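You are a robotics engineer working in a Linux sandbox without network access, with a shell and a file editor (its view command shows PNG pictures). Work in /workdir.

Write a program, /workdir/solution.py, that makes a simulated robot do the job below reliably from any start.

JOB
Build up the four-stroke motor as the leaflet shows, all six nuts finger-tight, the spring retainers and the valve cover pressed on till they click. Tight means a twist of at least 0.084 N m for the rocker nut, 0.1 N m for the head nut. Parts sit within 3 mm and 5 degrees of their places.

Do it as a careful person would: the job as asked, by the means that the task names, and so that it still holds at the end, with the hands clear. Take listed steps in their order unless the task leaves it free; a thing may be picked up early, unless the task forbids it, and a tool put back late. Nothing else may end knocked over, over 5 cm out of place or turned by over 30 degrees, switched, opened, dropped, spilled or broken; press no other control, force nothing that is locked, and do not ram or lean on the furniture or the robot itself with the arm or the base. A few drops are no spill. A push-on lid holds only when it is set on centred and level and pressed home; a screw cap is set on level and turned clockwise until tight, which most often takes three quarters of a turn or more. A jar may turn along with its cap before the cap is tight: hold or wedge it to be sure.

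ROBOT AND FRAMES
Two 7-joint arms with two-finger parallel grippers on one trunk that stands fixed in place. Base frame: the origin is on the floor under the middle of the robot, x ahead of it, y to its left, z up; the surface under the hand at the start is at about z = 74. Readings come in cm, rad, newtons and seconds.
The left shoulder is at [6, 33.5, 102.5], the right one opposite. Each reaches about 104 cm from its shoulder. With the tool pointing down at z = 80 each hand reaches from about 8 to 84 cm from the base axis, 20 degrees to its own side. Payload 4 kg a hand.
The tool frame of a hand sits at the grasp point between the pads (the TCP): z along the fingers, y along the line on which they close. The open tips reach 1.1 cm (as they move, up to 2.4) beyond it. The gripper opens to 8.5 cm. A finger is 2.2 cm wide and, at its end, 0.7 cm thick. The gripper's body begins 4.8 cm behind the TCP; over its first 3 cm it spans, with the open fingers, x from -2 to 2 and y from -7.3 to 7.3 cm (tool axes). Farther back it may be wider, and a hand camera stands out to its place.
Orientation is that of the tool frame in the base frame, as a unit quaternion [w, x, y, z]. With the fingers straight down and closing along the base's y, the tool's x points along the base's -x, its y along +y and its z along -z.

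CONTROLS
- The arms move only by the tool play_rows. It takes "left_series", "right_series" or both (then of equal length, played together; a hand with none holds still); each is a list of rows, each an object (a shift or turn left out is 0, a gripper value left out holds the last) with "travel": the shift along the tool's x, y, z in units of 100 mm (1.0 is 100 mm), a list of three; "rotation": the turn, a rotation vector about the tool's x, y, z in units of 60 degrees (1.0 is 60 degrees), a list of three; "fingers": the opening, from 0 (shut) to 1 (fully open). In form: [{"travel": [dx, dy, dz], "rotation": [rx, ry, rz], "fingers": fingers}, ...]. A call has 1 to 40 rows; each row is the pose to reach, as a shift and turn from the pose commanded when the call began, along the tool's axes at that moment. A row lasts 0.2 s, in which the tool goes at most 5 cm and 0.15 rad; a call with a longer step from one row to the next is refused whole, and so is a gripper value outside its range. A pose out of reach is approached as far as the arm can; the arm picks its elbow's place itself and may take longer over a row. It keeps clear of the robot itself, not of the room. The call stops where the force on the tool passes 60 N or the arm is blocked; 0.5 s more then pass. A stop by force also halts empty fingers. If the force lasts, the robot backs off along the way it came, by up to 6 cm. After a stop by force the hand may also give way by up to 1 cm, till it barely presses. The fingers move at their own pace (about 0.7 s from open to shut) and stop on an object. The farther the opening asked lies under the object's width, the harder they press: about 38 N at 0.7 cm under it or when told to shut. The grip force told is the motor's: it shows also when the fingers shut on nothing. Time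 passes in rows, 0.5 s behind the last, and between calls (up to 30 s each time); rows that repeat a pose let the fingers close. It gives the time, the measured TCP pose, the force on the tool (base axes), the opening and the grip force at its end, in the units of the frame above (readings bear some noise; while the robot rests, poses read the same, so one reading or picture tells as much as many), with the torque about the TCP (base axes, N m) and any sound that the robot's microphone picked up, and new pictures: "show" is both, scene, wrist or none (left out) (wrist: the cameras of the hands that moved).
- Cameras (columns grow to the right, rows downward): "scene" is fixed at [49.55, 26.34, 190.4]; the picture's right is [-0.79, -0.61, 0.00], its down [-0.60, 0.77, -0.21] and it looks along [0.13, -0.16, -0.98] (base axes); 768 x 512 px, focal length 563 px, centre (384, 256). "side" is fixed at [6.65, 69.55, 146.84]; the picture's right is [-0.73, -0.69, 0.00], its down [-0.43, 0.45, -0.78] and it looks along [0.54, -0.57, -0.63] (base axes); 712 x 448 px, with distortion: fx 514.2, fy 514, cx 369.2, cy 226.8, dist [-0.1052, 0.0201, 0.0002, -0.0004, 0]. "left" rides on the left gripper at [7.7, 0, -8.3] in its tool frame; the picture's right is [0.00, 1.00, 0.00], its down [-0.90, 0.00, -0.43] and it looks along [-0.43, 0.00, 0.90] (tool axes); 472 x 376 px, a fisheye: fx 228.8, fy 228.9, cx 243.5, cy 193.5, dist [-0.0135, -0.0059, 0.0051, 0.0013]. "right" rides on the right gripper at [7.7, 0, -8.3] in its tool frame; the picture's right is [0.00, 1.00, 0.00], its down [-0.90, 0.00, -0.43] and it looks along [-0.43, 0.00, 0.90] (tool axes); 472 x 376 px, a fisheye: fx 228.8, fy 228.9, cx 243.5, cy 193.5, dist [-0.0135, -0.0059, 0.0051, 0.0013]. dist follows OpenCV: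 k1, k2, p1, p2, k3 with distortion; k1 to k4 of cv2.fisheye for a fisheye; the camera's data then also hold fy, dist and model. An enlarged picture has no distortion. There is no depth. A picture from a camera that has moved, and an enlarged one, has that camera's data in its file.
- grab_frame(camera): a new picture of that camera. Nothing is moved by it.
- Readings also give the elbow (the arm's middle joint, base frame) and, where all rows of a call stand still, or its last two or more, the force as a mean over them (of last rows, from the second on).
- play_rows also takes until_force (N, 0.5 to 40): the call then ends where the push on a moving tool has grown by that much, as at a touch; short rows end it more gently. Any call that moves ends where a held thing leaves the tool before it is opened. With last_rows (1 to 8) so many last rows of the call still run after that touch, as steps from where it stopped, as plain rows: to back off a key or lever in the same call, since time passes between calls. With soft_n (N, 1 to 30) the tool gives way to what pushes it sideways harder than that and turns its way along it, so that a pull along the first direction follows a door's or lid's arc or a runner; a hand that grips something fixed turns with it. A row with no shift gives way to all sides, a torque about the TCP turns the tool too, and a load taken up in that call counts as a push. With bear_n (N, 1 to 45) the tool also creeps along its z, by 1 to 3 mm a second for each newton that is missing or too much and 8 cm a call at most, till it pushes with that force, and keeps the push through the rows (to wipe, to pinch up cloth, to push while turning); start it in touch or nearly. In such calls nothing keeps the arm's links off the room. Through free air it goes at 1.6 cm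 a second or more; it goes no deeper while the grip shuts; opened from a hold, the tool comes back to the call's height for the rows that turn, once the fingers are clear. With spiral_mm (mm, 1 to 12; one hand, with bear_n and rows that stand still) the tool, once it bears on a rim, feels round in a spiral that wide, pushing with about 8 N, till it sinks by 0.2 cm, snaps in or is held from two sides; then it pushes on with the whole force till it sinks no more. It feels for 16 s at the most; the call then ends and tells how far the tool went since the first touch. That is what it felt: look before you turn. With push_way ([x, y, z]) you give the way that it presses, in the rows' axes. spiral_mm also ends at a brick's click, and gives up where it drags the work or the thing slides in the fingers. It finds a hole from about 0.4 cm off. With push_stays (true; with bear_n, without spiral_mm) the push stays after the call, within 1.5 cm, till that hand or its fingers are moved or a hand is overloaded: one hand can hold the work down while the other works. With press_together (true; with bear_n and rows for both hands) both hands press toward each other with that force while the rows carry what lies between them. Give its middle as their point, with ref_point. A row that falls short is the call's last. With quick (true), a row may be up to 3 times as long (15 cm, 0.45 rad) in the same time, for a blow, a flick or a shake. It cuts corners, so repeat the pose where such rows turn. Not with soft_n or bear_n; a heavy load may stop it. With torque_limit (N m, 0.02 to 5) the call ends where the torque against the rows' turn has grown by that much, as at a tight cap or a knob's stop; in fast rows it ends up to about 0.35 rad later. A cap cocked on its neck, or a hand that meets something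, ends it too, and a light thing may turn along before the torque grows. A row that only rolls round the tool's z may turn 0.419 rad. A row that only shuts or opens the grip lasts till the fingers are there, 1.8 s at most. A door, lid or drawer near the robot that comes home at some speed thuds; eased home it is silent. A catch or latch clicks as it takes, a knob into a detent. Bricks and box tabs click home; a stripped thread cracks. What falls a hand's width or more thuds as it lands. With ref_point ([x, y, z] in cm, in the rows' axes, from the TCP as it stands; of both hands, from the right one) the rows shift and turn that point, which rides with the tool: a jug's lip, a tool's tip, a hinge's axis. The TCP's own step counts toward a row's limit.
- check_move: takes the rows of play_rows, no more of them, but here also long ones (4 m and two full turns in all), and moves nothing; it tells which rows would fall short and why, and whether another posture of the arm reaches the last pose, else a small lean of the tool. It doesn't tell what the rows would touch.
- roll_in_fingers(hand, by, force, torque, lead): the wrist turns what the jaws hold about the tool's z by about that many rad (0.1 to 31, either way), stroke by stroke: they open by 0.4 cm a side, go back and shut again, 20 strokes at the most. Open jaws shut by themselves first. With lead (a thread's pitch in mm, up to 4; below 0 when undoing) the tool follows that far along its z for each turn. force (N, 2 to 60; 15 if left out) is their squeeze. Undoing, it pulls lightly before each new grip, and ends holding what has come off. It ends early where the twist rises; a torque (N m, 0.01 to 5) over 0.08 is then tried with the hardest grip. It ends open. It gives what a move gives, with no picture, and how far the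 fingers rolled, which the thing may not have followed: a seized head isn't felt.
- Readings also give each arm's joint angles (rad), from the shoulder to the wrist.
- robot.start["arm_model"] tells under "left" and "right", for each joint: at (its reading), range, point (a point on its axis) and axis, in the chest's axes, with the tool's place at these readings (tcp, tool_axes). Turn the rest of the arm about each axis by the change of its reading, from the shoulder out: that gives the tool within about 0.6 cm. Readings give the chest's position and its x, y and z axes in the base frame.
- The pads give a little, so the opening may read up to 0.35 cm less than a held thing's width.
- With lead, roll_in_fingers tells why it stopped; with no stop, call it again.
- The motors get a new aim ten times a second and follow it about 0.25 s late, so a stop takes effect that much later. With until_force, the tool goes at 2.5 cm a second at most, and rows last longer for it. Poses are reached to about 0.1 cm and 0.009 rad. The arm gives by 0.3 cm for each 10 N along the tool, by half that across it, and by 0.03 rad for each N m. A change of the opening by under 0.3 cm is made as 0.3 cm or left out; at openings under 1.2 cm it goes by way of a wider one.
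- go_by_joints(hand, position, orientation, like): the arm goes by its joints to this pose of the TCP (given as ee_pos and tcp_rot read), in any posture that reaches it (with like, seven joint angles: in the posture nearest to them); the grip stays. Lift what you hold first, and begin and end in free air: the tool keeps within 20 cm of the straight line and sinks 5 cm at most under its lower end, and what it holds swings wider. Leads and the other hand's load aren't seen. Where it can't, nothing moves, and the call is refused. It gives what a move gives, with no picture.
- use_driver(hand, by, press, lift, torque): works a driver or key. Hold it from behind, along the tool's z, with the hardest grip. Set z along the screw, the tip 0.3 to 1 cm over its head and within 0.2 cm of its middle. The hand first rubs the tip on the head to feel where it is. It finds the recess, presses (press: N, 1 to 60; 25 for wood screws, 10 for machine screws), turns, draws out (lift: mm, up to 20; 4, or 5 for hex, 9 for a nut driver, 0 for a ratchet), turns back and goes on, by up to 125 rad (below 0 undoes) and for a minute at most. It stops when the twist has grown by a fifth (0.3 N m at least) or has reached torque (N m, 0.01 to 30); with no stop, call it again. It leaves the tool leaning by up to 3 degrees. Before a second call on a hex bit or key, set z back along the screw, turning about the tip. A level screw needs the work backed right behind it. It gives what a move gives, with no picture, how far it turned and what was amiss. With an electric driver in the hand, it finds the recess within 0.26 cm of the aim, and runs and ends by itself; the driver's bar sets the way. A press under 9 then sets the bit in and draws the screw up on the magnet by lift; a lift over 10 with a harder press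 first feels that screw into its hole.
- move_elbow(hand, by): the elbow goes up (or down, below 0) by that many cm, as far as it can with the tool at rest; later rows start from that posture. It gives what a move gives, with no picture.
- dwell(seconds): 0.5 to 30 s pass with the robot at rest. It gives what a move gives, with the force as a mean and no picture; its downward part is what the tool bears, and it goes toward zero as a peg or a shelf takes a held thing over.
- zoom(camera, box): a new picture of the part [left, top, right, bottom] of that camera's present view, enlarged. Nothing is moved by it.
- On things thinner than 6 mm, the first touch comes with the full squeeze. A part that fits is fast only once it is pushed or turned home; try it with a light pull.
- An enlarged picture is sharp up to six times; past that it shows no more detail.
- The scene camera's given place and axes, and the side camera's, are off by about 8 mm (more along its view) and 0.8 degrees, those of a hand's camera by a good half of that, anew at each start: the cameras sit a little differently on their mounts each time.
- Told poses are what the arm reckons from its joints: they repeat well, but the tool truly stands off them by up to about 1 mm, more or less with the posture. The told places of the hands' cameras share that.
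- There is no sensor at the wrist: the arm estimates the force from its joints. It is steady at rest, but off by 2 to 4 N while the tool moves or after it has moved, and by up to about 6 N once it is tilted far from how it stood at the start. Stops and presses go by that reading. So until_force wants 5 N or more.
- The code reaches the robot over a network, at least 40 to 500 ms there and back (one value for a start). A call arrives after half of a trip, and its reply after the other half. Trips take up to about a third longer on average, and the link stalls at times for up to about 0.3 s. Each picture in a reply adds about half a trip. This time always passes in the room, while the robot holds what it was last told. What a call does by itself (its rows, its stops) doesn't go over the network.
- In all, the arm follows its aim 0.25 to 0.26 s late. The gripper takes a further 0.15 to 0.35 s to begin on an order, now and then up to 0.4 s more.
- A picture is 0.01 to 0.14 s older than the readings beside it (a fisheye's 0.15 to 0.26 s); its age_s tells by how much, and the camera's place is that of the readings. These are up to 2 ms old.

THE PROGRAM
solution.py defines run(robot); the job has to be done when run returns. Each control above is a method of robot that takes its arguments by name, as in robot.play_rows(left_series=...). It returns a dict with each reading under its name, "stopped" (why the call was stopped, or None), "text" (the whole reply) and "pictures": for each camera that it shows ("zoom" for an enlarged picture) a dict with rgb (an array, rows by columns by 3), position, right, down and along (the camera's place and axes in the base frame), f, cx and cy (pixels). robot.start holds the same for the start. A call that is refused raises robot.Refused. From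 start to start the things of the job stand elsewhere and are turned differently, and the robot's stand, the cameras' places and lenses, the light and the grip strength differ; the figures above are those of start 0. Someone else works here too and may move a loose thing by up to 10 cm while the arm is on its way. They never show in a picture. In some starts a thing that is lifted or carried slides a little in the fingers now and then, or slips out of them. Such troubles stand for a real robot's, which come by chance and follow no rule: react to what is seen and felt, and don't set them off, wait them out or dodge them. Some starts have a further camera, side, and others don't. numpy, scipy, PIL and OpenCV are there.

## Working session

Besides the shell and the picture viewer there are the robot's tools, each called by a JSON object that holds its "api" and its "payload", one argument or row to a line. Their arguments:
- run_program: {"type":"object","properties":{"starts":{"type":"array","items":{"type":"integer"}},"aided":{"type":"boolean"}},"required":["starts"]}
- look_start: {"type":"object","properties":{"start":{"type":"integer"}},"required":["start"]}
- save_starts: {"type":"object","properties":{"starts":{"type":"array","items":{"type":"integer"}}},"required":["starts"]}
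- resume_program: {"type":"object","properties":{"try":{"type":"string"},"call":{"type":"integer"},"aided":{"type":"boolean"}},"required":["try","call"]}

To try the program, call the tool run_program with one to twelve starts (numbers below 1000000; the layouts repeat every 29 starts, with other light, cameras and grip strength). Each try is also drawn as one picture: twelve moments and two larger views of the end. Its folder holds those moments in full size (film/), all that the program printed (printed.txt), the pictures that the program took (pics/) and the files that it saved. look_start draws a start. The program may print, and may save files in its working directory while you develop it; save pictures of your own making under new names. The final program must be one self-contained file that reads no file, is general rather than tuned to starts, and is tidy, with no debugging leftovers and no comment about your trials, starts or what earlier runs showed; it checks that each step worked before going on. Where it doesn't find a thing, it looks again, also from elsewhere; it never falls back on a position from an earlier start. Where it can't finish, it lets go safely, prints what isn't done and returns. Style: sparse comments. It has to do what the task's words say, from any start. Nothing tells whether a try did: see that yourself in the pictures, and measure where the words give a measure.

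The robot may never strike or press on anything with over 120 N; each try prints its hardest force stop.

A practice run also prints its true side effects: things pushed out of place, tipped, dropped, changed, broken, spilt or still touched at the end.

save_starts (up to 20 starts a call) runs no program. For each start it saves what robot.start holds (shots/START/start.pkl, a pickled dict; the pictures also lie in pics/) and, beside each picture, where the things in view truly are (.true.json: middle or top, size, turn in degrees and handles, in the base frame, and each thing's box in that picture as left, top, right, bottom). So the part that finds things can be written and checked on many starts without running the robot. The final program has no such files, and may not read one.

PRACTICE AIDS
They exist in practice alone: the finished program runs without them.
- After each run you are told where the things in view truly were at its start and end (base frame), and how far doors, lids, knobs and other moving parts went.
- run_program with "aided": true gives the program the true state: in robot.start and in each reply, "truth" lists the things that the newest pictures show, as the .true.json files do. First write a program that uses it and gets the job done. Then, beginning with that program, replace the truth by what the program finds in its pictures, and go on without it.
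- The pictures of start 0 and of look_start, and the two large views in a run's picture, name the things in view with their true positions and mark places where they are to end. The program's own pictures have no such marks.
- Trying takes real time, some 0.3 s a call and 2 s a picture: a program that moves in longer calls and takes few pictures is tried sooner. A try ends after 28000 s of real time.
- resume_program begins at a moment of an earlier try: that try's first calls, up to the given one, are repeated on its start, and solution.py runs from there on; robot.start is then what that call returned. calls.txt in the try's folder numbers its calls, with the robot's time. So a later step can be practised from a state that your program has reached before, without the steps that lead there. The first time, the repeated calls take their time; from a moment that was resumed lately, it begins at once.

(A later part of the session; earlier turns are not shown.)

```bash
cd /workdir && cat src/20_view.py src/25_fit.py src/27_detect.py
```

```text
# ---------------------------------------------------------------- pictures

class View:
    """A pinhole picture with its camera's pose."""

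    def __init__(self, rgb, pose, f, centre, tool=None, width=8.5):
        self.rgb, self.pose, self.f, self.centre = rgb, pose, f, np.array(centre, float)
        self.tool, self.width, self.size = tool, width, vec(*rgb.shape[1::-1])

    def pixel(self, points):
        local = (np.asarray(points, float) - self.pose.p) @ self.pose.R
        return self.f * local[..., :2] / np.maximum(local[..., 2:], 0.1) + self.centre

    def on_level(self, pixels, z):
        flat_ray = (np.asarray(pixels, float) - self.centre) / self.f
        ray = np.concatenate([flat_ray, np.ones_like(flat_ray[..., :1])], axis=-1) @ self.pose.R.T
        return self.pose.p + ray * (z - self.pose.p[2]) / np.minimum(ray[..., 2:], -1e-3)

    def shows(self, pixels, border=3):
        return np.all((pixels >= border) & (pixels <= self.size - 1 - border), axis=-1)

    def scale(self, point):
        """Pixels to a cm at this point."""
        return self.f / np.maximum((point - self.pose.p) @ self.pose.R[:, 2], 0.1)

    def sideways(self, points, normals):
        """The way in which each point must move to shift its pixel along the normal."""
        local = (points - self.pose.p) @ self.pose.R
        return np.column_stack([normals, -np.sum(normals * local[:, :2], axis=1) / local[:, 2]]) @ self.pose.R.T

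    @cached_property
    def smooth(self):
        """The picture, evened out, in hundredths."""
        return np.int16(cv2.GaussianBlur(100 * np.sqrt(self.rgb * np.float32(255)), (0, 0), 0.9))

    @cached_property
    def trend(self):
        """The run of the edges at each pixel, as a doubled angle, in hundredths."""
        gx, gy = (cv2.Sobel(self.smooth, cv2.CV_32F, dx, 1 - dx, scale=1 / 800) for dx in (1, 0))
        xx, yy, xy = (np.einsum("ijk,ijk->ij", a, b) for a, b in ((gx, gx), (gy, gy), (gx, gy)))
        doubled = np.dstack([xx - yy, 2 * xy]) / (xx + yy + 12)[..., None]
        return np.int16(np.round(100 * cv2.GaussianBlur(doubled, (0, 0), 0.8)))

    def tint(self):
        """Red over green and green over blue, as logarithms, taken from those of the table's wood."""
        light = np.log(cv2.GaussianBlur(self.rgb.astype(np.float32), (0, 0), 1.2) + 6)
        tint = light[..., :2] - light[..., 1:]
        some = tint[::4, ::4].reshape(-1, 2)
        counts, reds, yellows = np.histogram2d(*some.T, bins=40, range=((0.1, 0.5), (0.15, 0.7)))
        i, j = np.unravel_index(ndimage.gaussian_filter(counts, 1.5).argmax(), counts.shape)
        wood = some[(np.abs(some - (reds[i], yellows[j])) < (0.06, 0.1)).all(axis=1)]
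        return tint - (np.median(wood, axis=0) if len(wood) else np.float32((0.25, 0.35)))

    @cached_property
    def masks(self):
        red, green = cv2.split(self.tint())
        warm, yellow = red + green, green - red
        wood = ((np.abs(yellow) < 0.06) | (warm > 0.2) & (np.abs(yellow) < 0.14)) & (warm > -0.2)
        sigma = 0.25 * self.scale(self.on_level(self.size / 2, TABLE))
        local = cv2.GaussianBlur(np.clip(yellow, -0.06, 0.06), (0, 0), min(sigma, 12))
        pale = (local > 0.024) & (yellow < 0.14) & (np.abs(warm) < 0.25)
        light = cv2.GaussianBlur(self.rgb[..., 0], (0, 0), 1.2)
        dark, glaring = light < 0.3 * np.percentile(light[::4, ::4], 70), light > 235
        foreign = (warm < -0.3) & (green < -0.17) | (red > 0.45) | dark & (warm < -0.1) | (yellow > 0.2) & (warm > 0.1) & ~glaring
        masks = {"grey": (yellow < -0.06) & (red < 0.15) & (warm > -0.8), "blue": (yellow < -0.18) & (warm < -0.65),
                 "brass": (yellow > 0.15) & (red > -0.35), "green": (yellow > 0.25) & (red < -0.35), "red": red > 0.45,
                 "pale": pale, "wood": wood, "foreign": foreign, "crisp": np.hypot(*cv2.split(self.trend)) > 65}
        return {name: np.packbits(mask, axis=1) for name, mask in masks.items()}

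    def mask(self, name):
        return np.unpackbits(self.masks[name], axis=1, count=self.rgb.shape[1]).view(bool)

    def cover(self, things, margin=0.0):
        """The pixels that these (shape, pose) take up."""
        mask = np.zeros(self.rgb.shape[:2], np.uint8)
        for shape, pose in things:
            thickness = int(2 * margin * min(self.scale(pose(shape.centre)), 200))
            for body in shape.bodies:
                hull = cv2.convexHull(np.clip(self.pixel(pose(body)), -9000, 9000).round().astype(np.int32))
                cv2.fillConvexPoly(mask, hull, 1)
                if thickness:
                    cv2.polylines(mask, [hull], True, 1, thickness)
        return mask > 0

    @property
    def hand(self):
        return finger_shape(round(self.width, 1)), self.tool

    @staticmethod
    def sample(image, pixels):
        shape = pixels.shape[:-1]
        u = pixels.reshape(-1, 2).astype(np.float32)
        count = len(u)
        u = np.pad(u, ((0, -count % 1024 if count else 1024), (0, 0))).reshape(-1, 1024, 2)
        out = cv2.remap(image, u[..., 0], u[..., 1], cv2.INTER_LINEAR, borderMode=cv2.BORDER_REPLICATE)
        return out.reshape(-1, image.shape[2])[:count].reshape(*shape, image.shape[2]) / np.float32(100)

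    def project(self, points, tangents):
        pixels = self.pixel(points)
        along = unit(self.pixel(points + 0.01 * tangents) - pixels)
        return pixels, np.stack([-along[..., 1], along[..., 0]], axis=-1)

    def edge_offsets(self, pixels, normals, reach):
        """How far along each normal the best edge lies, and how strong it is."""
        steps = np.arange(-reach - 1.5, reach + 1.51, 0.5)
        profile = self.sample(self.smooth, pixels[:, None] + steps[:, None] * normals[:, None])
        slope = np.linalg.norm(profile[:, 3:] - profile[:, :-3], axis=2) / 1.5
        steps = steps[:-3] + 0.75
        inner = slope[:, 1:-1]
        peak = (inner >= slope[:, 2:]) & (inner > slope[:, :-2])
        merit = peak * np.sqrt(inner) * np.exp(-0.5 * (steps[1:-1] / reach) ** 2)
        k, i = merit.argmax(axis=1) + 1, np.arange(len(pixels))
        a, b, c = slope[i, k - 1], slope[i, k], slope[i, k + 1]
        return steps[k] + 0.25 * (a - c) / np.minimum(a - 2 * b + c, -1e-6), b * (merit.max(axis=1) > 0)


def merge(tiles, centre, half):
    """One picture, looking straight down, from tiles that were taken at the same pose."""
    eye = tiles[0].pose.p
    f = float(np.mean([t.f for t in tiles]))
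    per_cm = f / (eye[2] - TABLE)
    size = int(2 * half * per_cm)
    axes = np.column_stack([-EY, -EX, -UP])
    middle = size / 2 - per_cm * ((centre - eye) @ axes)[:2]
    whole = View(np.zeros((size, size, 3), np.uint8), Pose(eye, axes), f, middle, tiles[0].tool, tiles[0].width)
    corners = np.float32([(0, 0), (size, 0), (size, size), (0, size)])
    total, weight = np.zeros((size, size, 3), np.float32), np.zeros((size, size), np.float32)
    for tile in tiles:
        warp = cv2.getPerspectiveTransform(np.float32(tile.pixel(whole.on_level(corners, TABLE))), corners)
        inside = np.minimum.outer(*(np.minimum(np.arange(n), np.arange(n)[::-1]) for n in tile.rgb.shape[:2]))
        colour, share = (cv2.warpPerspective(np.float32(image), warp, (size, size))
                         for image in (tile.rgb, np.clip((inside - 1) / 30, 0, 1) ** 2))
        both = (share > 0.05) & (weight > 0.05)
        if both.sum() > 200:
            colour *= np.median((total[both] / weight[both, None] + 1) / (colour[both] + 1), axis=0)
        total += colour * share[..., None]
        weight += share
    whole.rgb = np.uint8(np.minimum(total / np.maximum(weight, 1e-6)[..., None], 255))
    return whole


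# ---------------------------------------------------------------- finding shapes in pictures

def visible(view, shape, pose, screens=(), most=2000):
    """The shape's edges that the view shows, as points, pixels and normals. Screens: (shape, pose) in the way."""
    points, tangents = shape.outline(pose.inv()(view.pose.p), most)
    points, tangents = pose(points), tangents @ pose.R.T
    pixels, normals = view.project(points, tangents)
    keep = view.shows(pixels) & (np.abs(np.sum(tangents * unit(points - view.pose.p), axis=1)) < 0.97)
    for other, place in screens:
        keep &= ~other.hides(place.inv()(points), place.inv()(view.pose.p), 0.04)
    return points[keep], pixels[keep], normals[keep]


def fit(sights, pose, slack, axes=np.eye(3), reach=0.4, pivot=None, prior=None):
    """Draws a pose onto the edges of sights (view, shape, screens); slack is its likely error along and about the axes."""
    prior = prior or pose
    pivot = sights[0][1].centre if pivot is None else pivot
    stiffness = np.maximum(slack, 1e-4) ** -2.0
    finest = 2.5 / sights[0][0].scale(pose(sights[0][1].centre))
    for span in [*np.geomspace(max(reach, finest), finest, 5), finest]:
        centre, rows, offsets, weights = pose(pivot), [], [], []
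        for view, shape, screens in sights:
            points, pixels, normals = visible(view, shape, pose, screens)
            found, strength = view.edge_offsets(pixels, normals, span * view.scale(pose(shape.centre)))
            way = view.sideways(points, normals)
            rows.append(np.hstack([way @ axes, np.cross(points - centre, way) @ axes]))
            offsets.append(found / view.scale(points))
            weights.append(strength / (strength + 3))
        rows, offsets, weights = map(np.concatenate, (rows, offsets, weights))
        drift = np.concatenate([(centre - prior(pivot)) @ axes, rotvec(pose.R @ prior.R.T) @ axes])
        step = np.zeros(6)
        for scale in span * vec(1, 0.6, 0.4, 0.4):
            w = weights / (1 + ((offsets - rows @ step) / scale) ** 2) ** 2 * 30 / (weights.sum() + 10) / (0.015 + span / 5) ** 2
            step = np.linalg.solve(rows.T * w @ rows + np.diag(stiffness), rows.T @ (w * offsets) - stiffness * drift)
        pose = pose.turned(turn(axes @ step[3:]), centre).moved(axes @ step[:3])
    return pose


def agreement(view, shape, pose, screens=()):
    """How well the shape's edges are matched, from 0 to 1, and how many of them are in sight."""
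    _, pixels, normals = visible(view, shape, pose, screens)
    if len(pixels) < 8:
        return 0.0, len(pixels)
    grain = max(1.0, 0.025 * view.scale(pose.p))
    bearing = normals @ (1, 1j)
    trend = view.sample(view.trend, pixels[:, None] + grain * vec(-1, 0, 1)[:, None] * normals[:, None]) @ (1, 1j)
    return float(np.mean((trend * bearing.conj()[:, None] ** 2).real.max(axis=1))), len(pixels)


def search(view, shape, poses, radius, grain, screens=(), pivot=None):
    """Slides each of the poses about within the radius; gives (score, pose), best first."""
    pivot = shape.centre if pivot is None else pivot
    per_cm = view.scale(poses[0](pivot))
    stride = max(1, int(grain * per_cm))
    trend = cv2.GaussianBlur(view.trend, (0, 0), 0.8 * np.sqrt(stride ** 2 - 0.9))[::stride, ::stride]
    trend = (trend / np.float32(100)).view(np.complex64)[..., 0]
    n = int(np.ceil(radius * per_cm / stride))
    windows = np.lib.stride_tricks.sliding_window_view(np.pad(trend, n), (2 * n + 1, 2 * n + 1))
    found = []
    for pose in poses:
        _, pixels, normals = visible(view, shape, pose, screens, 300)
        if len(pixels) < 8:
            continue
        u, v = np.minimum(np.round(pixels / stride).astype(int), np.array(trend.shape[::-1]) - 1).T
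        score = np.tensordot(np.complex64(normals @ (1, -1j)) ** 2, windows[v, u], 1).real / (len(pixels) + 20)
        shift = (np.array(np.unravel_index(score.argmax(), score.shape))[::-1] - n) * stride
        centre = pose(pivot)
        found.append((float(score.max()), pose.moved(view.on_level(view.pixel(centre) + shift, centre[2]) - centre)))
    return sorted(found, key=lambda item: -item[0])


ON_TABLE = vec(0.5, 0.5, 0.01, 0.002, 0.002, 0.2)


def spots(view, kind, taken):
    """Places on the table where a patch of the kind's colour and size lies amid wood, with their merit."""
    height = TABLE + kind.resting(kind.laid_out)(kind.shape.centre)[2]
    r = kind.size * view.f / (view.pose.p[2] - height)
    shrink = max(1, int(r / 4))

    def blurred(mask, sigma):
        return ndimage.gaussian_filter(cv2.blur(np.float32(mask), (shrink, shrink))[::shrink, ::shrink], sigma * r / shrink)

    patch = blurred(view.mask(kind.colour) & ~taken, 0.6)
    merit = patch * blurred(view.mask("wood") & ~taken, 1.6) / (blurred(~taken, 1.6) + 0.01)
    merit *= np.minimum(1, blurred(view.mask("crisp") & ~taken, 1.0) * r / 4)
    peaks = np.argwhere((patch == ndimage.maximum_filter(patch, int(2 * r / shrink) + 1)) & (merit > 0.08))
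    inner = [np.clip(np.min([u, v, len(patch) - v, patch.shape[1] - u]) * shrink / r, 0.3, 1) for v, u in peaks]
    return [(merit[v, u] * share, view.on_level(vec(u, v) * shrink, height)) for (v, u), share in zip(peaks, inner)]


def rating(view, part, screens):
    """How well edges and colour bear the part out in this view, from 0 to 1."""
    if part.kind.colour == "grey" and part.ground > TABLE + 0.3:
        return agreement(view, *part.body, screens)[0]
    inside, hidden = view.cover([part.body]), view.cover(screens, 0.1)
    around = view.cover([part.body], 0.8) & ~view.cover([part.body], 0.3) & ~hidden
    colour = view.mask(part.kind.colour)
    share, halo = (colour[mask].sum() / (mask.sum() + 1) for mask in (inside & ~hidden, around))
    return agreement(view, *part.body, screens)[0] * np.interp(share, (0, 0.3), (0.55, 1)) * (1 - 0.7 * halo)


def in_sight(view, part, screens):
    whole = len(part.kind.shape.outline(part.pose.inv()(view.pose.p))[0])
    return len(visible(view, *part.body, screens)[0]) / whole


def judge(part, views, screens):
    """Refines the part's pose on all views that show it, and rates it."""
    shares = np.array([in_sight(view, part, screens + [view.hand]) for view in views])
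    best = [i for i in np.argsort(-shares)[:3] if shares[i] > max(0.3, 0.6 * shares.max())]
    sights = [(views[i], part.kind.shape, screens + [views[i].hand]) for i in best]
    if sights:
        part.pose = fit(sights, part.pose, ON_TABLE, reach=0.3)
        own = [Part(part.kind, fit([sight], part.pose, vec(0.2, 0.2, 0.02, 0, 0, 0.01), reach=0.25)) for sight in sights]
        ratings = [rating(view, seen, hiding) for seen, (view, _, hiding) in zip(own, sights)]
        part.quality = float((np.mean(ratings) + max(ratings)) / 2 * min(1, 0.3 + shares.max()))
    return part


def on_table(views, kind, known, attitudes):
    """All that might be a part of this kind on the table, apart from what is known."""
    screens = [part.body for part in known]
    offers = [(merit, spot, view) for view in views for merit, spot in spots(view, kind, view.cover(screens + [view.hand], 0.12))]
    grain, tried, found = np.clip(0.03 * kind.shape.radius, 0.07, 0.2), [], []
    for _, spot, view in sorted(offers, key=lambda offer: -offer[0]):
        if len(tried) >= (24 if kind in LARGE else 3 * kind.count + 8) or kind in LARGE and any(part.quality > 0.6 for part in found):
            break
        if spot[0] > 95 or any(norm(spot - other) < 0.3 * kind.size + 0.3 for other in tried):
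            continue
        tried.append(spot)
        near = [part.body for part in known if norm(part.centre - spot) < part.kind.shape.radius + kind.shape.radius + 6]
        showing = [v for v in views if v.shows(v.pixel(spot), -50)]
        for attitude in attitudes:
            guesses = kind.guesses((*spot[:2], TABLE), attitude, grain)
            best = [pose for score, pose in search(view, kind.shape, guesses, 0.4 + 0.6 * kind.size, grain, near + [view.hand]) if score > 0.07]
            turned_round = [pose for pose in best if norm(rotvec(pose.R.T @ best[0].R)) > 1.2]
            found += [judge(Part(kind, pose), showing, near) for pose in best[:1] + turned_round[:1]]
    return found


def on_motor(views, kind, known, attitudes):
    """All that might be a part of this kind on the ends of the block's foot or on top of the motor."""
    motor = [part for part in known if part.mounted or part.kind is BLOCK]
    block = next(part for part in motor if part.kind is BLOCK)
    screens, offers = [part.body for part in motor], []
    top = DECK if any(part.kind is HEAD for part in motor) else BLOCK_TOP + 0.1

    def is_free(pose):
        points = pose(kind.shape.skin[::7]) + 0.25 * UP
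        return not any(shape.hides(place.inv()(points), place.inv()(pose.p + 200 * UP), -0.2).any() for shape, place in screens)

    for x, y in itertools.product(np.linspace(-8, 8, 7), np.linspace(-4, 4, 4)):
        spot = block.pose(vec(x, y, top if abs(x) < 6 else 0.7))
        probe = Part(kind, kind.guesses(spot, UPRIGHT, 9)[0])
        view = max(views, key=lambda view: in_sight(view, probe, screens + [view.hand]))
        for attitude in attitudes if in_sight(view, probe, screens + [view.hand]) > 0.4 else ():
            ranked = search(view, kind.shape, kind.guesses(spot, attitude, 0.1), 1.4, 0.07, screens + [view.hand])
            offers += [offer for offer in ranked[:3] if is_free(offer[1])][:1]
    found = [judge(Part(kind, pose), views, screens) for _, pose in sorted(offers, key=lambda offer: -offer[0])[:20]]
    return [part for part in found if part.quality > 0.6]


def in_holder(views, known, untouched):
    """The rods that stand in their holder."""
    rods = [Part(ROD, holder.pose @ Pose((x, 0, 0.6)), 0.65) for holder in known if holder.kind is HOLDER for x in (-2.35, 2.35)]
    return [rod for rod in rods if untouched or judge(replace(rod, quality=0), views, [part.body for part in known]).quality > 0.22]


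def candidates(views, kind, known, untouched):
    """Once the work has begun, a part may also have fallen over, or onto the motor."""
    if kind is ROD:
        return in_holder(views, known, untouched) + ([] if untouched else on_table(views, kind, known, kind.fallen))
    attitudes = (kind.laid_out,) + (() if untouched else kind.fallen)
    found = on_table(views, kind, known, attitudes)
    if kind in SMALL and kind is not ROCKER and any(part.mounted for part in known) and all(part.quality < 0.55 for part in found):
        found += on_motor(views, kind, known, attitudes)
    return found


def best_outline(views, kind, guesses, slack):
    """The guess whose outline is best matched in all the views; a list of one or none."""
    def merit(pose):
        scores, counts = np.array([agreement(view, kind.shape, pose, [view.hand]) for view in views]).T
        return scores @ counts / (counts.sum() + 50)

    fits = [fit([(view, kind.shape, [view.hand]) for view in views], pose, slack, reach=0.9) for pose in guesses]
    return [Part(kind, pose, 1.0) for pose in sorted(fits, key=merit)[-1:] if merit(pose) > 0.2]


def find_ball(views):
    grid = [Pose((x, y, TABLE + 10.4)) for x in (83, 89) for y in np.arange(-42, 43, 6)]
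    offers = [offer for view in views for pose in grid if view.shows(view.pixel(pose.p), -40)
              for offer in search(view, BALL.shape, [pose], 3.5, 0.25, [view.hand])]
    return best_outline(views, BALL, [pose for _, pose in sorted(offers, key=lambda offer: -offer[0])[:4]], vec(1, 1, 0.3, 0, 0, 0))


def find_leaflets(views):
    """Each shows as a long, straight edge with wood before it and paper behind it."""
    feet = np.stack(np.meshgrid(np.arange(72, 88, 0.1), np.arange(-90, 80, 0.5), TABLE + 0.2, indexing="ij"), axis=-1)[:, :, 0]
    total, count = np.zeros((2, *feet.shape[:2]))
    for view in views:
        foreign, pixels = 100 * np.float32(view.mask("foreign"))[..., None], view.pixel(feet)
        before, behind = (view.sample(foreign, view.pixel(feet + shift))[..., 0] for shift in (-EX, vec(2, 0, 3.5)))
        total += view.shows(pixels) * (behind - 2 * before - 0.55 - view.sample(view.trend, pixels)[..., 0])
        count += view.shows(pixels)
    merit, found = ndimage.uniform_filter1d(total / np.maximum(count, 1), 84, axis=1, mode="constant"), []
    for _ in range(LEAFLET.count):
        i, j = np.unravel_index(merit.argmax(), merit.shape)
        merit[:, max(0, j - 84):j + 84] = -9
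        near = [view for view in views if abs(view.pose.p[1] - feet[i, j, 1]) < 50]
        guesses = [Pose(feet[i, j] + vec(0, y, -0.2)) for y in np.arange(-10.5, 11, 1.5)]
        found += best_outline(near, LEAFLET, guesses, vec(0.3, 1, 0, 0, 0, 0.002)) if near else []
    return found


def overlap(a, b):
    def pierces(part, other):
        foot = vec(*part.centre[:2], max(part.ground + 0.25, part.centre[2] - 1.5))
        return other.kind.shape.hides(other.pose.inv()([foot]), other.pose.inv()(part.centre + 4 * UP), 0.2)[0]

    return pierces(a, b) or pierces(b, a)
```

```bash
cd /workdir && cat dev/fl.py; cat dev/b.py; cat dev/dbg.py; cat dev/skip.py; cat dev/lay.py; cat /tmp/t.py; cat dev/dry.sh
```

```text
from lay import *
J=from_state(34,60,17); J.parts=[p for p in J.parts if p.kind is not COVER]
for step in STEPS[2:]:
    k=step.kind
    for att,name in ((UPSIDE_DOWN,'down'),(ON_ITS_SIDE,'side')):
        if not any(np.allclose(att.R,a.R) for a in (*k.fallen,k.laid_out)): continue
        part=Part(k,flat(46,-6,TABLE,0.4)@k.resting(att),0.8); J.parts.append(part); t=time.time()
        p,c=J.plan(part,step,step.places[0]); J.parts.remove(part)
        goal=Pose(TABLE*UP)@k.resting(ON_ITS_SIDE if name=='down' else UPRIGHT)
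        print(k.name,name,[len(list(holds(k,g,part.pose,goal))) for g in k.grips if g.turning], p and (round(c,1),p.is_rough,round(slant(p.start@p.grasp)),round(slant(p.goal@p.hold))),'%.1fs'%(time.time()-t))
"""b.py [until] [try_dir step] [extra.py]: builds solution.py with hooks"""
import sys,glob,base64,pickle
a=sys.argv[1:]; ex=[x for x in a if x.endswith('.py')]; a=[x for x in a if x not in ex]
s=''.join(open(f).read() for f in sorted(glob.glob('/workdir/src/*.py')))
R=None
if len(a)>2:
    raw=open(f'/workdir/runs/{a[1]}/state{a[2]}.pkl','rb').read(); R=base64.b64encode(raw).decode(); print('resume call',pickle.loads(raw)['n'])
s+=f'\nUNTIL={a[0] if a else 99}\nRESUME={R!r}\n'+open('/workdir/dev/dbg.py').read()+''.join(open(f).read() for f in ex)
open('/workdir/solution.py','w').write(s); compile(s,'s','exec')


# ======== development hooks
import time, pickle, zlib, base64, traceback, os
np.set_printoptions(precision=2, suppress=True, linewidth=220)
_log = open('log.txt', 'w'); META = []; D = dict(n=0, t=0, view=None, t0=time.time())
SKIP = ()
KN = {k.name: k for k in LARGE + SMALL + (ROD, BALL, LEAFLET, GASKET_STAND)}
def log(*a): print(f"[{D['n']} {D['t']:.0f}s]", *a, file=_log, flush=True)
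def extra(t): return ' | '.join(l.split('; the commanded pose now lies')[0].replace('the commanded pose is now the measured one', 'RESYNC') for l in t.split('\n') if l and not any(l.startswith(k) for k in ('left_', 'right_', 'chest', 'left joints', 'right joints', 'time_s', 'stops so far')))
def pp(P): return (P.p, P.R)
def pr(P): return f"{P.p} r{np.degrees(rotvec(P.R)).round(1)}"
class Spy:
    def __init__(s, robot):
        s._r = robot; s.start = dict(robot.start); s.Refused = robot.Refused
        if RESUME:
            D['n'] = RESUME['n']; s.start.update(s.dwell(seconds=.5)); s.start['pictures'] = {c: s.grab_frame(camera=c)['pictures'][c] for c in ('left', 'right')}
    def __getattr__(s, k):
        f = getattr(s._r, k)
        def g(**kw):
            try: r = f(**kw)
            except Exception as e: log('REFUSED', k, str(e)[:300]); raise
            D['truth'] = r.get('truth', D.get('truth')); D['n'] += 1; D['t'] = r.get('time_s', D['t'])
            if k in ('play_rows', 'roll_in_fingers'):
                side = kw.get('hand') or ('left' if 'left_series' in kw else 'right'); rows = kw.get(side + '_series', [])
                o = {a: b for a, b in kw.items() if not a.endswith('series') and a != 'push_way'}
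                log('   .', side[0], len(rows), o or '', f"g{rows[0]['fingers']*8.5:.1f}" if rows and 'fingers' in rows[0] else '', np.array(r[side + '_ee_pos']), 'e', (np.array(r[side + '_ee_pos']) - D.pop('goal').p if 'goal' in D else ''), 'F', np.array(r[side + '_ft_force']).round(1), 'M%.2f' % r[side + '_moment'][2], 'w', r[side + '_grip_width'], r[side + '_grip_force'], 'q', np.array(r[side + '_joint angles']).round(1), extra(r['text'])[:230])
            if k == 'dwell' and 'arm' in D: log('   . dwell', np.array(r[D['arm'].side + '_ee_pos']), 'e', np.array(r[D['arm'].side + '_ee_pos']) - D['arm'].aim.p, extra(r['text'])[:80])
            return r
        return g
_zoom = Arm.zoom
def zoom(s, points):
    v = _zoom(s, points); v.n = D['n']; D['view'] = v; return v
Arm.zoom = zoom
def tru(c):
    T = D.get('truth'); T = T.get('things') if isinstance(T, dict) else T
    if not T: return ''
    t = min(T, key=lambda t: norm(t['centre'] - c)); return f"TRUE {t['name']} {t['centre'] - c} y{t['yaw']} t{t['tilt']} {t['foot_top_z']}"
def shot(tag, job, part, before, after, q):
    v = D['view']
    META.append(dict(n=v.n, tag=tag, kind=part.kind.name, cam=pp(v.pose), f=v.f, c=v.centre, tool=pp(v.tool), w=v.width, before=pp(before), after=pp(after), q=q,
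                     others=[(o.kind.name, *pp(o.pose)) for o in job.parts if o is not part] + ([(job.load.part.kind.name, *pp(job.load.pose))] if job.load and job.load.part is not part else [])))
    pickle.dump(META, open('meta.pkl', 'wb'))
    d = after.p - before.p
    log(tag, part.kind.name, 'q', q, 'd(base)', d, 'd(tool)', d @ v.tool.R, 'r(tool)', np.degrees(rotvec(after.R @ before.R.T) @ v.tool.R).round(1), 'at', after.p, tru(after(part.kind.shape.centre)))
def hook(cls, name):
    def deco(f):
        old = getattr(cls, name); setattr(cls, name, lambda s, *a, **k: f(old, s, *a, **k))
    return deco
@hook(Arm, 'play')
def _(old, s, path, *a, **k):
    D['arm'] = s; D['goal'] = path[-1]; return old(s, path, *a, **k)
@hook(Bench, 'locate')
def _(old, s, arm, part, *a, **k):
    b = part.pose; r = old(s, arm, part, *a, **k); shot('locate', s, part, b, part.pose, round(float(part.quality), 2) if r else -1); return r
_gauge = Bench.gauge
@hook(Bench, 'gauge')
def _(old, s, *a, **k):
    b = s.load.pose; r = old(s, *a, **k); shot('gauge', s, s.load.part, b, s.load.pose, round(r, 2)); return r
@hook(Job, 'sight')
def _(old, s, arm, step, *a, **k):
    c = s.carrier(step); b = c.pose; r = old(s, arm, step, *a, **k); shot('sight', s, c, b, c.pose, round(r, 2)); return r
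@hook(Job, 'check')
def _(old, s, arm, part, *a, **k):
    global agreement
    seen, ag, b = [], agreement, part.pose
    def spy(view, shape, pose, screens=()):
        r = ag(view, shape, pose, screens); seen.append((r[0], pose)); return r
    agreement = spy
    try: r = old(s, arm, part, *a, **k)
    finally: agreement = ag
    q, pose = max(seen, key=lambda x: x[0]); shot('check', s, part, b, pose, round(q, 2))
    if part.kind is ROCKER_NUT: log('   ROCKERS', [tru(p.centre) for p in s.all_of(ROCKER, True)])
    return r
@hook(Bench, 'take')
def _(old, s, part, p):
    log('TAKE', part.kind.name, part.centre, 'q%.2f' % part.quality, p.arm.side, 'final' if p.is_final else 'SHIFT' if p.is_rough else 'UP', 'cost %.1f risk %.1f' % (p.cost, p.risk), 'grip', part.kind.grips.index(p.grip), 'slant %.0f %.0f' % (slant(p.start @ p.grasp), slant(p.goal @ p.hold)), 'forced %.0f' % np.degrees(norm(rotvec(p.grasp.R @ p.hold.R.T))), 'roll %.1f %.1f' % (p.arm.posture(p.start @ p.grasp)[2], p.arm.posture(p.goal @ p.hold)[2]))
    r = old(s, part, p)
    if not r: log('NOT TAKEN')
    return r
@hook(Bench, 'rake')
def _(old, s, part, k):
    log('RAKE', part.kind.name, part.centre, k.arm.side, k.shift, 'slant %.0f' % slant(k.tool)); return old(s, part, k)
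for _c, _n in ((Job, 'revisit'), (Job, 'make_room'), (Bench, 'survey'), (Bench, 'lose_track'), (Arm, 'unfold'), (Bench, 'withdraw')):
    hook(_c, _n)(lambda old, s, *a, _n=_n: (log(_n.upper(), getattr(s, 'joints', '')), old(s, *a))[1])
@hook(Job, 'insert')
def _(old, s, step, place, yaw):
    old(s, step, place, yaw); l = s.load; h, b = l.hold, l.pose; q = _gauge(s); shot('bottom', s, l.part, b, l.pose, round(q, 2)); log('   seat err', l.pose.p - s.seat(step, place).raised(step.rest).p); l.hold = h
@hook(Job, 'press')
def _(old, s, *a):
    r = old(s, *a); log('PRESSED', r); return r
@hook(Job, 'tighten')
def _(old, s, *a):
    r = old(s, *a); log('TIGHT', r); return r
@hook(Job, 'start_nut')
def _(old, s, *a):
    r = old(s, *a); log('STARTED', r); return r
@hook(Job, 'recover')
def _(old, s, *a):
    log('RECOVER')
    try: return old(s, *a)
    except Exception as e: log('TROUBLE in recover', repr(e), [f.name for f in traceback.extract_tb(e.__traceback__) if f.name not in ('_', '<lambda>')]); raise
@hook(Job, 'mount')#
def _(old, s, *a):
    try: return old(s, *a)
    except Exception as e:
        log('TROUBLE', repr(e), [f.name for f in traceback.extract_tb(e.__traceback__) if f.name not in ('_', '<lambda>')]); print('TROUBLE', D['n'], str(e)[:60]); raise
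@hook(Bench, 'take_stock')
def _(old, s, views, *a, **k):
    had = list(s.parts); r = old(s, views, *a, **k)
    log('STOCK', ' '.join(f'{p.kind.name}({p.centre[0]:.0f},{p.centre[1]:.0f},{p.ground:.0f},{p.pose.R[2,2]:.0f}){p.quality:.2f}' for p in s.parts if p not in had), 'MISSING', [k.name for k in s.missing()])
    pickle.dump([dict(rgb=cv2.imencode('.jpg', v.rgb, [1, 97, cv2.IMWRITE_JPEG_SAMPLING_FACTOR, cv2.IMWRITE_JPEG_SAMPLING_FACTOR_444])[1], cam=pp(v.pose), f=v.f, c=v.centre, tool=pp(v.tool), w=v.width) for v in views], open(f"survey{D['n']}.pkl", 'wb')); return r
def plain(p): return (p.kind.name, *pp(p.pose), p.quality, p.mounted)
@hook(Job, 'persist')
def _(old, s, step, place):
    i = [(a, b) for a in STEPS for b in a.places].index((step, place))
    if RESUME and i < RESUME['i']: return
    if i >= UNTIL or i in SKIP: return
    if i: pickle.dump(dict(n=D['n'], i=i, parts=[plain(p) for p in s.parts], stands=[plain(p) for p in s.stands], clutter=zlib.compress(np.uint8(s.clutter * 2).tobytes()), err={k: pp(a.mount_error) for k, a in ((a.side, a) for a in s.arms)}), open(f'state{i}.pkl', 'wb'))
    log('==== STEP', i, step.kind.name, place, 'real %.0f' % (time.time() - D['t0']))
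    try: return old(s, step, place)
    except Exception as e:
        log('STEP FAILED', traceback.format_exc()); print('FAILED', i, repr(e)[:70])
        if i < 2 or s.load: raise
if RESUME:
    RESUME = pickle.loads(base64.b64decode(RESUME))
    @hook(Bench, 'wake')
    def _(old, s):
        for k, a in ((a.side, a) for a in s.arms): a.mount_error = Pose(*RESUME['err'][k])
        s.parts = [Part(KN[a], Pose(p, R), q, m) for a, p, R, q, m in RESUME['parts']]
        s.stands = [Part(KN[a], Pose(p, R), q, m) for a, p, R, q, m in RESUME.get('stands', [])]
        s.clutter = np.float32(np.frombuffer(zlib.decompress(RESUME['clutter']), np.uint8).reshape(300, 520) / 2)
_run = run
def run(robot):
    try: _run(Spy(robot))
    except Exception as e: log(traceback.format_exc()); print('EXC', repr(e)[:100])
    import resource; log('END real %.0f cpu %.0f mem %d' % (time.time() - D['t0'], time.process_time(), resource.getrusage(0).ru_maxrss // 1024), {k: v for k, v in os.environ.items() if 'THREAD' in k})
SKIP = (2, 3, 4, 5)
import sys,time,os,zlib; sys.path.insert(0,'/workdir/dev')
from mv import *
from tr import truth
from PIL import Image
cv2.setNumThreads(1)
class FA(Arm):
    def __init__(s,side):
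        s.load=None; s.side=side; s.sign=1 if side=='left' else -1; s.shoulder=vec(6,33*s.sign,102.5); s.mount=Pose((7.7,0,-8.3))
def where(n):
    for d in sorted(glob.glob('/workdir/runs/*_start*')):
        r,s=int(d.split('/')[-1][:3]),int(d.split('start')[-1])
        if r>=22 and s==n and any(120<int(f.split('survey')[-1][:-4])<160 for f in glob.glob(d+'/survey*.pkl') if f[-5].isdigit()): return r,s
def have(): return [n for n in range(29) if where(n)]
def views(n): return surveys(*where(n))
def blank():
    J=Job.__new__(Job); J.arms=[FA(s) for s in ('left','right')]; J.parts,J.doubts,J.stands,J.misses=[],[],[],[]; J.clutter=None; J.sidesteps=itertools.cycle(SIDESTEPS); return J
def lay(n,redo=''):
    f=f'/workdir/v/J{n}.pkl'; J=blank(); V=None
    if os.path.exists(f) and 'd' not in redo:
        P,J.clutter=pickle.load(open(f,'rb')); J.parts=[Part(KN[a],Pose(p,R),q) for a,p,R,q in P]
    else: V=views(n); J.photograph=lambda *a:V; J.survey(); redo+='s'
    if 'c' in redo: J.clutter=clutter_map(V or views(n),J.parts)
    if redo: pickle.dump(([(p.kind.name,p.pose.p,p.pose.R,p.quality) for p in J.parts],J.clutter),open(f,'wb'))
    return J
def from_state(run,s,i):
    R=pickle.load(open(f'/workdir/runs/{run:03d}_start{s}/state{i}.pkl','rb')); J=blank()
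    J.parts=[Part(KN[a], Pose(p, Rr), q, m) for a, p, Rr, q, m in R['parts']]
    J.clutter=np.float32(np.frombuffer(zlib.decompress(R['clutter']), np.uint8).reshape(300, 520) / 2); return J
def show(J):
    T=J.terrain(); return np.ascontiguousarray(cv2.applyColorMap(np.uint8(np.sqrt(T.layers[0]/3000)*255),cv2.COLORMAP_TURBO)[::-1,::-1,::-1][150:800,100:1500])
def report(n,J):
    T=truth(n%29); T=T.values() if isinstance(T,dict) else T; bad=[]
    for t in T:
        d,p=min(((norm(p.centre[:2]-t['centre'][:2]),p) for p in J.parts),key=lambda x:x[0])
        if d>.7 or p.kind.name.split()[-1] not in t['name']: bad.append((t['name'],t['centre'][:2],p.kind.name,round(d,1)))
    return f"{n} {[p.pose.p[:2].round().tolist() for p in J.parts if p.kind in (BALL,LEAFLET)]} missing {[k.name for k in J.missing()]} bad {bad} low {[(p.kind.name,round(p.quality,2)) for p in J.parts if p.quality<.5]}"
def sheet(ns,f='v/a.png',cols=3,k=.45):
    ims=[cv2.putText(cv2.resize(show(lay(n)),None,fx=k,fy=k,interpolation=cv2.INTER_AREA),str(n),(5,int(630*k)),0,.7,(255,255,255),2) for n in ns]; ims+=[ims[0]*0]*(-len(ims)%cols)
    Image.fromarray(np.vstack([np.hstack(ims[i:i+cols]) for i in range(0,len(ims),cols)])).save(f)
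if __name__=='__main__':
    for n in eval(sys.argv[1]): print(report(n,lay(n,sys.argv[2])),flush=True)
import sys; sys.path.insert(0,'/workdir/dev')
from lay import *
def probe(J,r,tag):
    T=J.terrain(r); out=[]
    for grip in RETAINER.grips[1:2]:
        H=list(holds(RETAINER,grip,r.pose,r.pose)); B=stack(alike(r.pose,0))
        for arm in J.arms:
            for hold,c in H:
                tools=B@hold; ok=np.isfinite(strain(arm,tools,2.0))
                if not ok.any(): continue
                t=tools.pick(ok); w=wrist_points(); f=finger_shape(3.1).skin[::2]
                d=np.array([T.depth(t(w),0),T.depth(t(w),2),T.depth(t(f),0)]).T
                for i in range(len(d)):
                    if d[i,2]<0 or d[i,0]<0:
                        tt=t.pick(i); pw=tt(w); k=np.argmax(T.height(pw,2)-pw[:,2]); pf=tt(f); kf=np.argmax(T.height(pf,0)-pf[:,2])
                        out.append((max(d[i,1]+.3,d[i,2]+.04),arm.side[0],round(float(slant(tt))),round(np.degrees(tt.yaw)),hold.p.round(2).tolist(),d[i].round(2).tolist(),w[k].round(1).tolist(),f[kf].round(1).tolist()))
    print(tag,len(out)); [print('  ',o[1:]) for o in sorted(out)[:6]]
J=from_state(34,59,1); r=[p for p in J.all_of(RETAINER) if p.centre[0]>70][0]
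for xy in ((74.9,-1.4),(74.8,-3.5)):
    r.pose=flat(*xy,TABLE); probe(J,r,xy)
print(sorted({(round(float(slant(h))),*h.p.round(2).tolist()) for h,c in holds(RETAINER,RETAINER.grips[1],r.pose,r.pose) if h.R[1,1]>0 and h.R[0,2]>=0}))
cd /workdir; python dev/dry.py "list(${1:-range(1,29)})[::2]" > v/l1.txt & python dev/dry.py "list(${1:-range(1,29)})[1::2]" > v/l2.txt; wait; sort -n v/l1.txt v/l2.txt
```

```bash
cd /workdir && cat dev/mv.py dev/ed.py dev/lg.sh; for s in $(ls -d runs/034_start* | sed 's/.*start//'); do echo -n "$s: "; grep -a '\] locate' runs/034_start$s/log.txt | awk '{n=substr($1,2)+0; if (n<2500) print}' | grep -a -o 'locate [a-z ]* q\|t[0-9.]* \[' | paste - - | sed 's/locate //; s/ q\t/ /; s/ \[//' | awk '{t=substr($NF,2)+0; $NF=(t<30?"U":t<140?"S":"D"); print}' | sort | uniq -c | awk '{$1=$1; printf "%s; ", $0}'; echo; done; grep -a '\] locate' runs/034_start60/log.txt | head -3
```

```text
"""mv.py RUN START 'tags or call numbers' [cols] [size] [raw]"""
from ov import *
from PIL import Image
KN={k.name:k for k in LARGE+SMALL+(ROD,BALL,LEAFLET,GASKET_STAND)}
def rd(run,s): return f'/workdir/runs/{run:03d}_start{s}'
def metas(run,s):
    M=pickle.load(open(rd(run,s)+'/meta.pkl','rb')); Z=sorted(glob.glob(rd(run,s)+'/pics/*_zoom.png'),key=lambda f:int(f.split('/')[-1].split('_')[0]))
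    calls=[int(l.split()[0]) for l in open(rd(run,s)+'/calls.txt') if l.rstrip().endswith('zoom')]; calls=calls if run==34 else calls[-len(Z):]; F=dict(zip(calls,Z))
    for m in M: m['file']=F.get(m['n'])
    return M
def mview(m): return View(np.array(Image.open(m['file']).convert('RGB')),Pose(*m['cam']),m['f'],m['c'],Pose(*m['tool']),m['w'])
def mscreens(m,v): return [(KN[a].shape,Pose(p,R)) for a,p,R in m['others'] if norm(p-m['after'][0])<25]+[v.hand]
def overlay(m,pose=None,raw=False,k=1):
    v=mview(m); return draw(v,[] if raw else [(KN[m['kind']].shape,pose or Pose(*m['after']),mscreens(m,v))],k=k)
def pick(run,s,what):
    M=metas(run,s); return [m for w in what.split(',') for m in M if str(m['n'])==w or w==m['tag'] or w==m['tag']+':'+m['kind'] or w==m['kind']]
if __name__=='__main__':
    a=sys.argv; M=[dict(m,s=s) for s in a[2].split(',') for m in pick(int(a[1]),s,a[3])]
    mont([overlay(m,raw=len(a)>6) for m in M],'v/a.png',int(a[4]) if len(a)>4 else 3,[f"{m['s']}:{m['n']} {m['tag']} {m['kind']} {m['q']}" for m in M],int(a[5]) if len(a)>5 else 520)
def surveys(run,s,k=0):
    f=sorted(glob.glob(rd(run,s)+'/survey*.pkl'),key=lambda f:int(f.split('survey')[-1][:-4]))[k]
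    return [unpack(dict(d,rgb=cv2.imdecode(d['rgb'],1))) for d in pickle.load(open(f,'rb'))]
def crops(V,xy,half=9,n=4,mask=None,items=()):
    c=np.array([*xy,76.]); o=[]
    for v in sorted(V,key=lambda v:np.abs(v.pixel(c)/v.rgb.shape[0]-.5).max())[:n]:
        im=draw(v,items,k=1,gamma=1) if not mask else np.uint8(v.rgb*(.35+.65*v.mask(mask)[...,None]))
        u=v.pixel(c).astype(int); h=int(half*v.scale(c)); o.append(np.pad(im,((2*h,2*h),(2*h,2*h),(0,0)))[u[1]+h:u[1]+3*h,u[0]+h:u[0]+3*h])
    return o
def rep(f,a,b,n=None):
    f='/workdir/src/'+f; s=open(f).read(); assert a in s,a
    open(f,'w').write(s.replace(a,b))
def block(f,start,end,new):
    f='/workdir/src/'+f; s=open(f).read(); i=s.index(start); j=s.index(end,i+1) if end else len(s)
    open(f,'w').write(s[:i]+new+s[j:])
#!/bin/bash
# lg.sh RUN START [from-step] [to-step] [v]
f=/workdir/runs/$(printf %03d $1)_start$2/log.txt
awk -v a=${3:--1} -v b=${4:-99} 'BEGIN{s=-1} /==== STEP/{s=$5} s>=a&&s<=b' $f | sed -E 's/stopped in row ([0-9]+) \((left|right) hand\): the force on the tool changed[^|]*/TOUCH\1/; s/ +/ /g; s/\[ /[/g' | if [ -z "$5" ]; then grep -v '\] \. [lrd]'; else cat; fi | cut -c1-${W:-230}
59: 1 U; 1 gasket U; 1 head U; 1 retainer U; 2 rocker U; 2 rod holder U; 2 spring U; 11 t t U; 6 t t0 U; 2 t t2 U; 1 t0 guide plate U; 7 t0 head nut U; 6 t0 retainer U; 1 t0 rocker U; 1 t0 spring U; 2 t2 push rod U; 
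60: 1 cover U; 1 gasket U; 1 guide plate U; 1 head U; 2 push rod U; 1 retainer U; 1 rocker U; 6 rocker nut U; 1 spring U; 4 t t U; 12 t t0 U; 1 t t2 U; 2 t t90 U; 1 t0 guide plate U; 4 t0 head nut U; 2 t0 retainer U; 1 t0 rocker U; 1 t0 rod holder U; 1 t0 spring U; 1 t2 rod holder U; 
61: 1 cover U; 1 gasket U; 1 guide plate U; 6 head nut U; 2 push rod U; 2 retainer U; 1 rocker U; 5 rocker nut U; 1 spring U; 1 t t U; 17 t t0 U; 2 t t2 U; 1 t t90 U; 1 t0 head U; 1 t0 head nut U; 2 t0 retainer U; 1 t0 rocker U; 1 t0 rod holder U; 1 t2 rod holder U; 1 t2 spring U; 
62: 1 U; 1 gasket U; 1 guide plate U; 5 head nut U; 2 push rod U; 1 retainer U; 1 rocker U; 5 rocker nut U; 2 spring U; 7 t t U; 11 t t0 U; 2 t t2 U; 4 t t90 U; 1 t0 head U; 1 t0 retainer U; 2 t0 rocker U; 5 t0 rocker nut U; 1 t0 rod holder U; 1 t2 rod holder U; 1 t2 spring U; 2 t90 rocker nut U; 
64: 1 U; 1 gasket U; 1 guide plate U; 4 head nut U; 2 push rod U; 2 retainer U; 2 rocker U; 1 spring U; 2 t rocker U; 1 t rocker nut U; 7 t t U; 10 t t0 U; 1 t t180 U; 1 t t2 U; 1 t0 cover U; 1 t0 head U; 1 t0 head nut U; 1 t0 retainer U; 2 t0 rocker U; 3 t0 rocker nut U; 1 t0 rod holder U; 1 t0 spring U; 1 t180 rocker U; 1 t2 rod holder U; 1 t90 rocker nut U; 
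72: 1 gasket U; 1 head U; 4 retainer U; 2 rocker nut U; 2 rod holder U; 1 spring U; 5 t t U; 7 t t0 U; 2 t t2 U; 2 t t90 U; 1 t0 guide plate U; 5 t0 head nut U; 3 t0 retainer U; 1 t0 rocker U; 1 t0 spring U; 2 t2 push rod U; 
73: 1 cover U; 1 gasket U; 1 head U; 1 retainer U; 1 rocker U; 9 rocker nut U; 2 rod holder U; 2 spring U; 5 t t U; 13 t t0 U; 1 t t2 U; 4 t t90 U; 1 t0 guide plate U; 5 t0 head nut U; 1 t0 push rod U; 2 t0 retainer U; 1 t0 rocker U; 1 t0 spring U; 1 t2 push rod U; 
74: 1 D; 1 gasket U; 1 guide plate U; 7 head nut U; 2 push rod U; 2 retainer U; 3 rocker U; 2 spring U; 1 t t U; 14 t t0 U; 1 t t180 U; 2 t t2 U; 2 t0 retainer U; 2 t0 rocker U; 1 t0 rocker nut U; 1 t0 rod holder U; 1 t2 rod holder U; 1 t2 spring U; 1 t90 head U; 
79: 1 U; 1 gasket U; 1 guide plate U; 1 head U; 6 head nut U; 3 push rod U; 4 retainer U; 1 spring U; 1 t t U; 13 t t0 U; 3 t t2 U; 1 t0 cover U; 1 t0 head U; 3 t0 retainer U; 1 t0 rocker U; 2 t0 rod holder U; 1 t2 rod holder U; 1 t2 spring U; 
84: 9 cover U; 1 gasket U; 1 guide plate U; 6 head nut U; 2 push rod U; 2 retainer U; 1 rocker U; 5 rocker nut U; 1 spring U; 1 t t U; 21 t t0 U; 2 t t2 U; 5 t t90 U; 1 t0 retainer U; 2 t0 rocker U; 1 t0 rocker nut U; 1 t0 rod holder U; 1 t2 rod holder U; 1 t2 spring U; 1 t90 head U; 
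85: 1 U; 1 gasket U; 1 head U; 3 head nut U; 2 t head nut U; 2 t retainer U; 1 t spring U; 5 t t U; 4 t t0 U; 5 t0 head nut U; 1 t180 spring U; 1 t2 rocker U; 1 t2 rocker nut U; 
86: 1 cover U; 1 gasket U; 1 guide plate U; 6 head nut U; 2 push rod U; 1 retainer U; 2 rocker U; 4 rocker nut U; 1 spring U; 3 t t U; 16 t t0 U; 1 t t2 U; 2 t t90 U; 1 t0 head nut U; 2 t0 retainer U; 1 t0 rocker U; 1 t0 rocker nut U; 1 t0 rod holder U; 1 t0 spring U; 1 t2 rod holder U; 1 t90 head U; 1 t90 rocker nut U; 
[140 151s] locate gasket q 0.87 d(base) [-0.14 -0.03 -0.  ] d(tool) [-0.1   0.11 -0.  ] r(tool) [0. 0. 0.] at [69.31 25.95 75.6 ] TRUE head gasket [0.09 0.05 0.  ] y-124.0 t0 [75.6, 75.8]
[163 196s] locate head q 0.69 d(base) [ 0.02  0.   -0.  ] d(tool) [ 0.01 -0.01 -0.  ] r(tool) [-0.   0.  -0.2] at [38.65  5.76 74.  ] TRUE cylinder head [ 0.01 -0.   -0.05] y128.0 t0 [74.0, 81.5]
[183 241s] locate head nut q 0.67 d(base) [-0.06  0.05  0.  ] d(tool) [-0.    0.07  0.  ] r(tool) [-0.  -0.  -0.4] at [55.34 -5.46 74.  ] TRUE head nut [ 0.06 -0.04 -0.  ] y83.0 t0 [74.0, 75.6]
```

```bash
cd /workdir && for s in 86 60; do n=$(grep -a 'STEP 17' runs/034_start$s/log.txt | head -1 | sed 's/\[\([0-9]*\).*/\1/'); W=230 dev/lg.sh 34 $s $n $((n+34)) v | cut -c1-230 | tail -32; echo; done
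```

```text
(no output)
```

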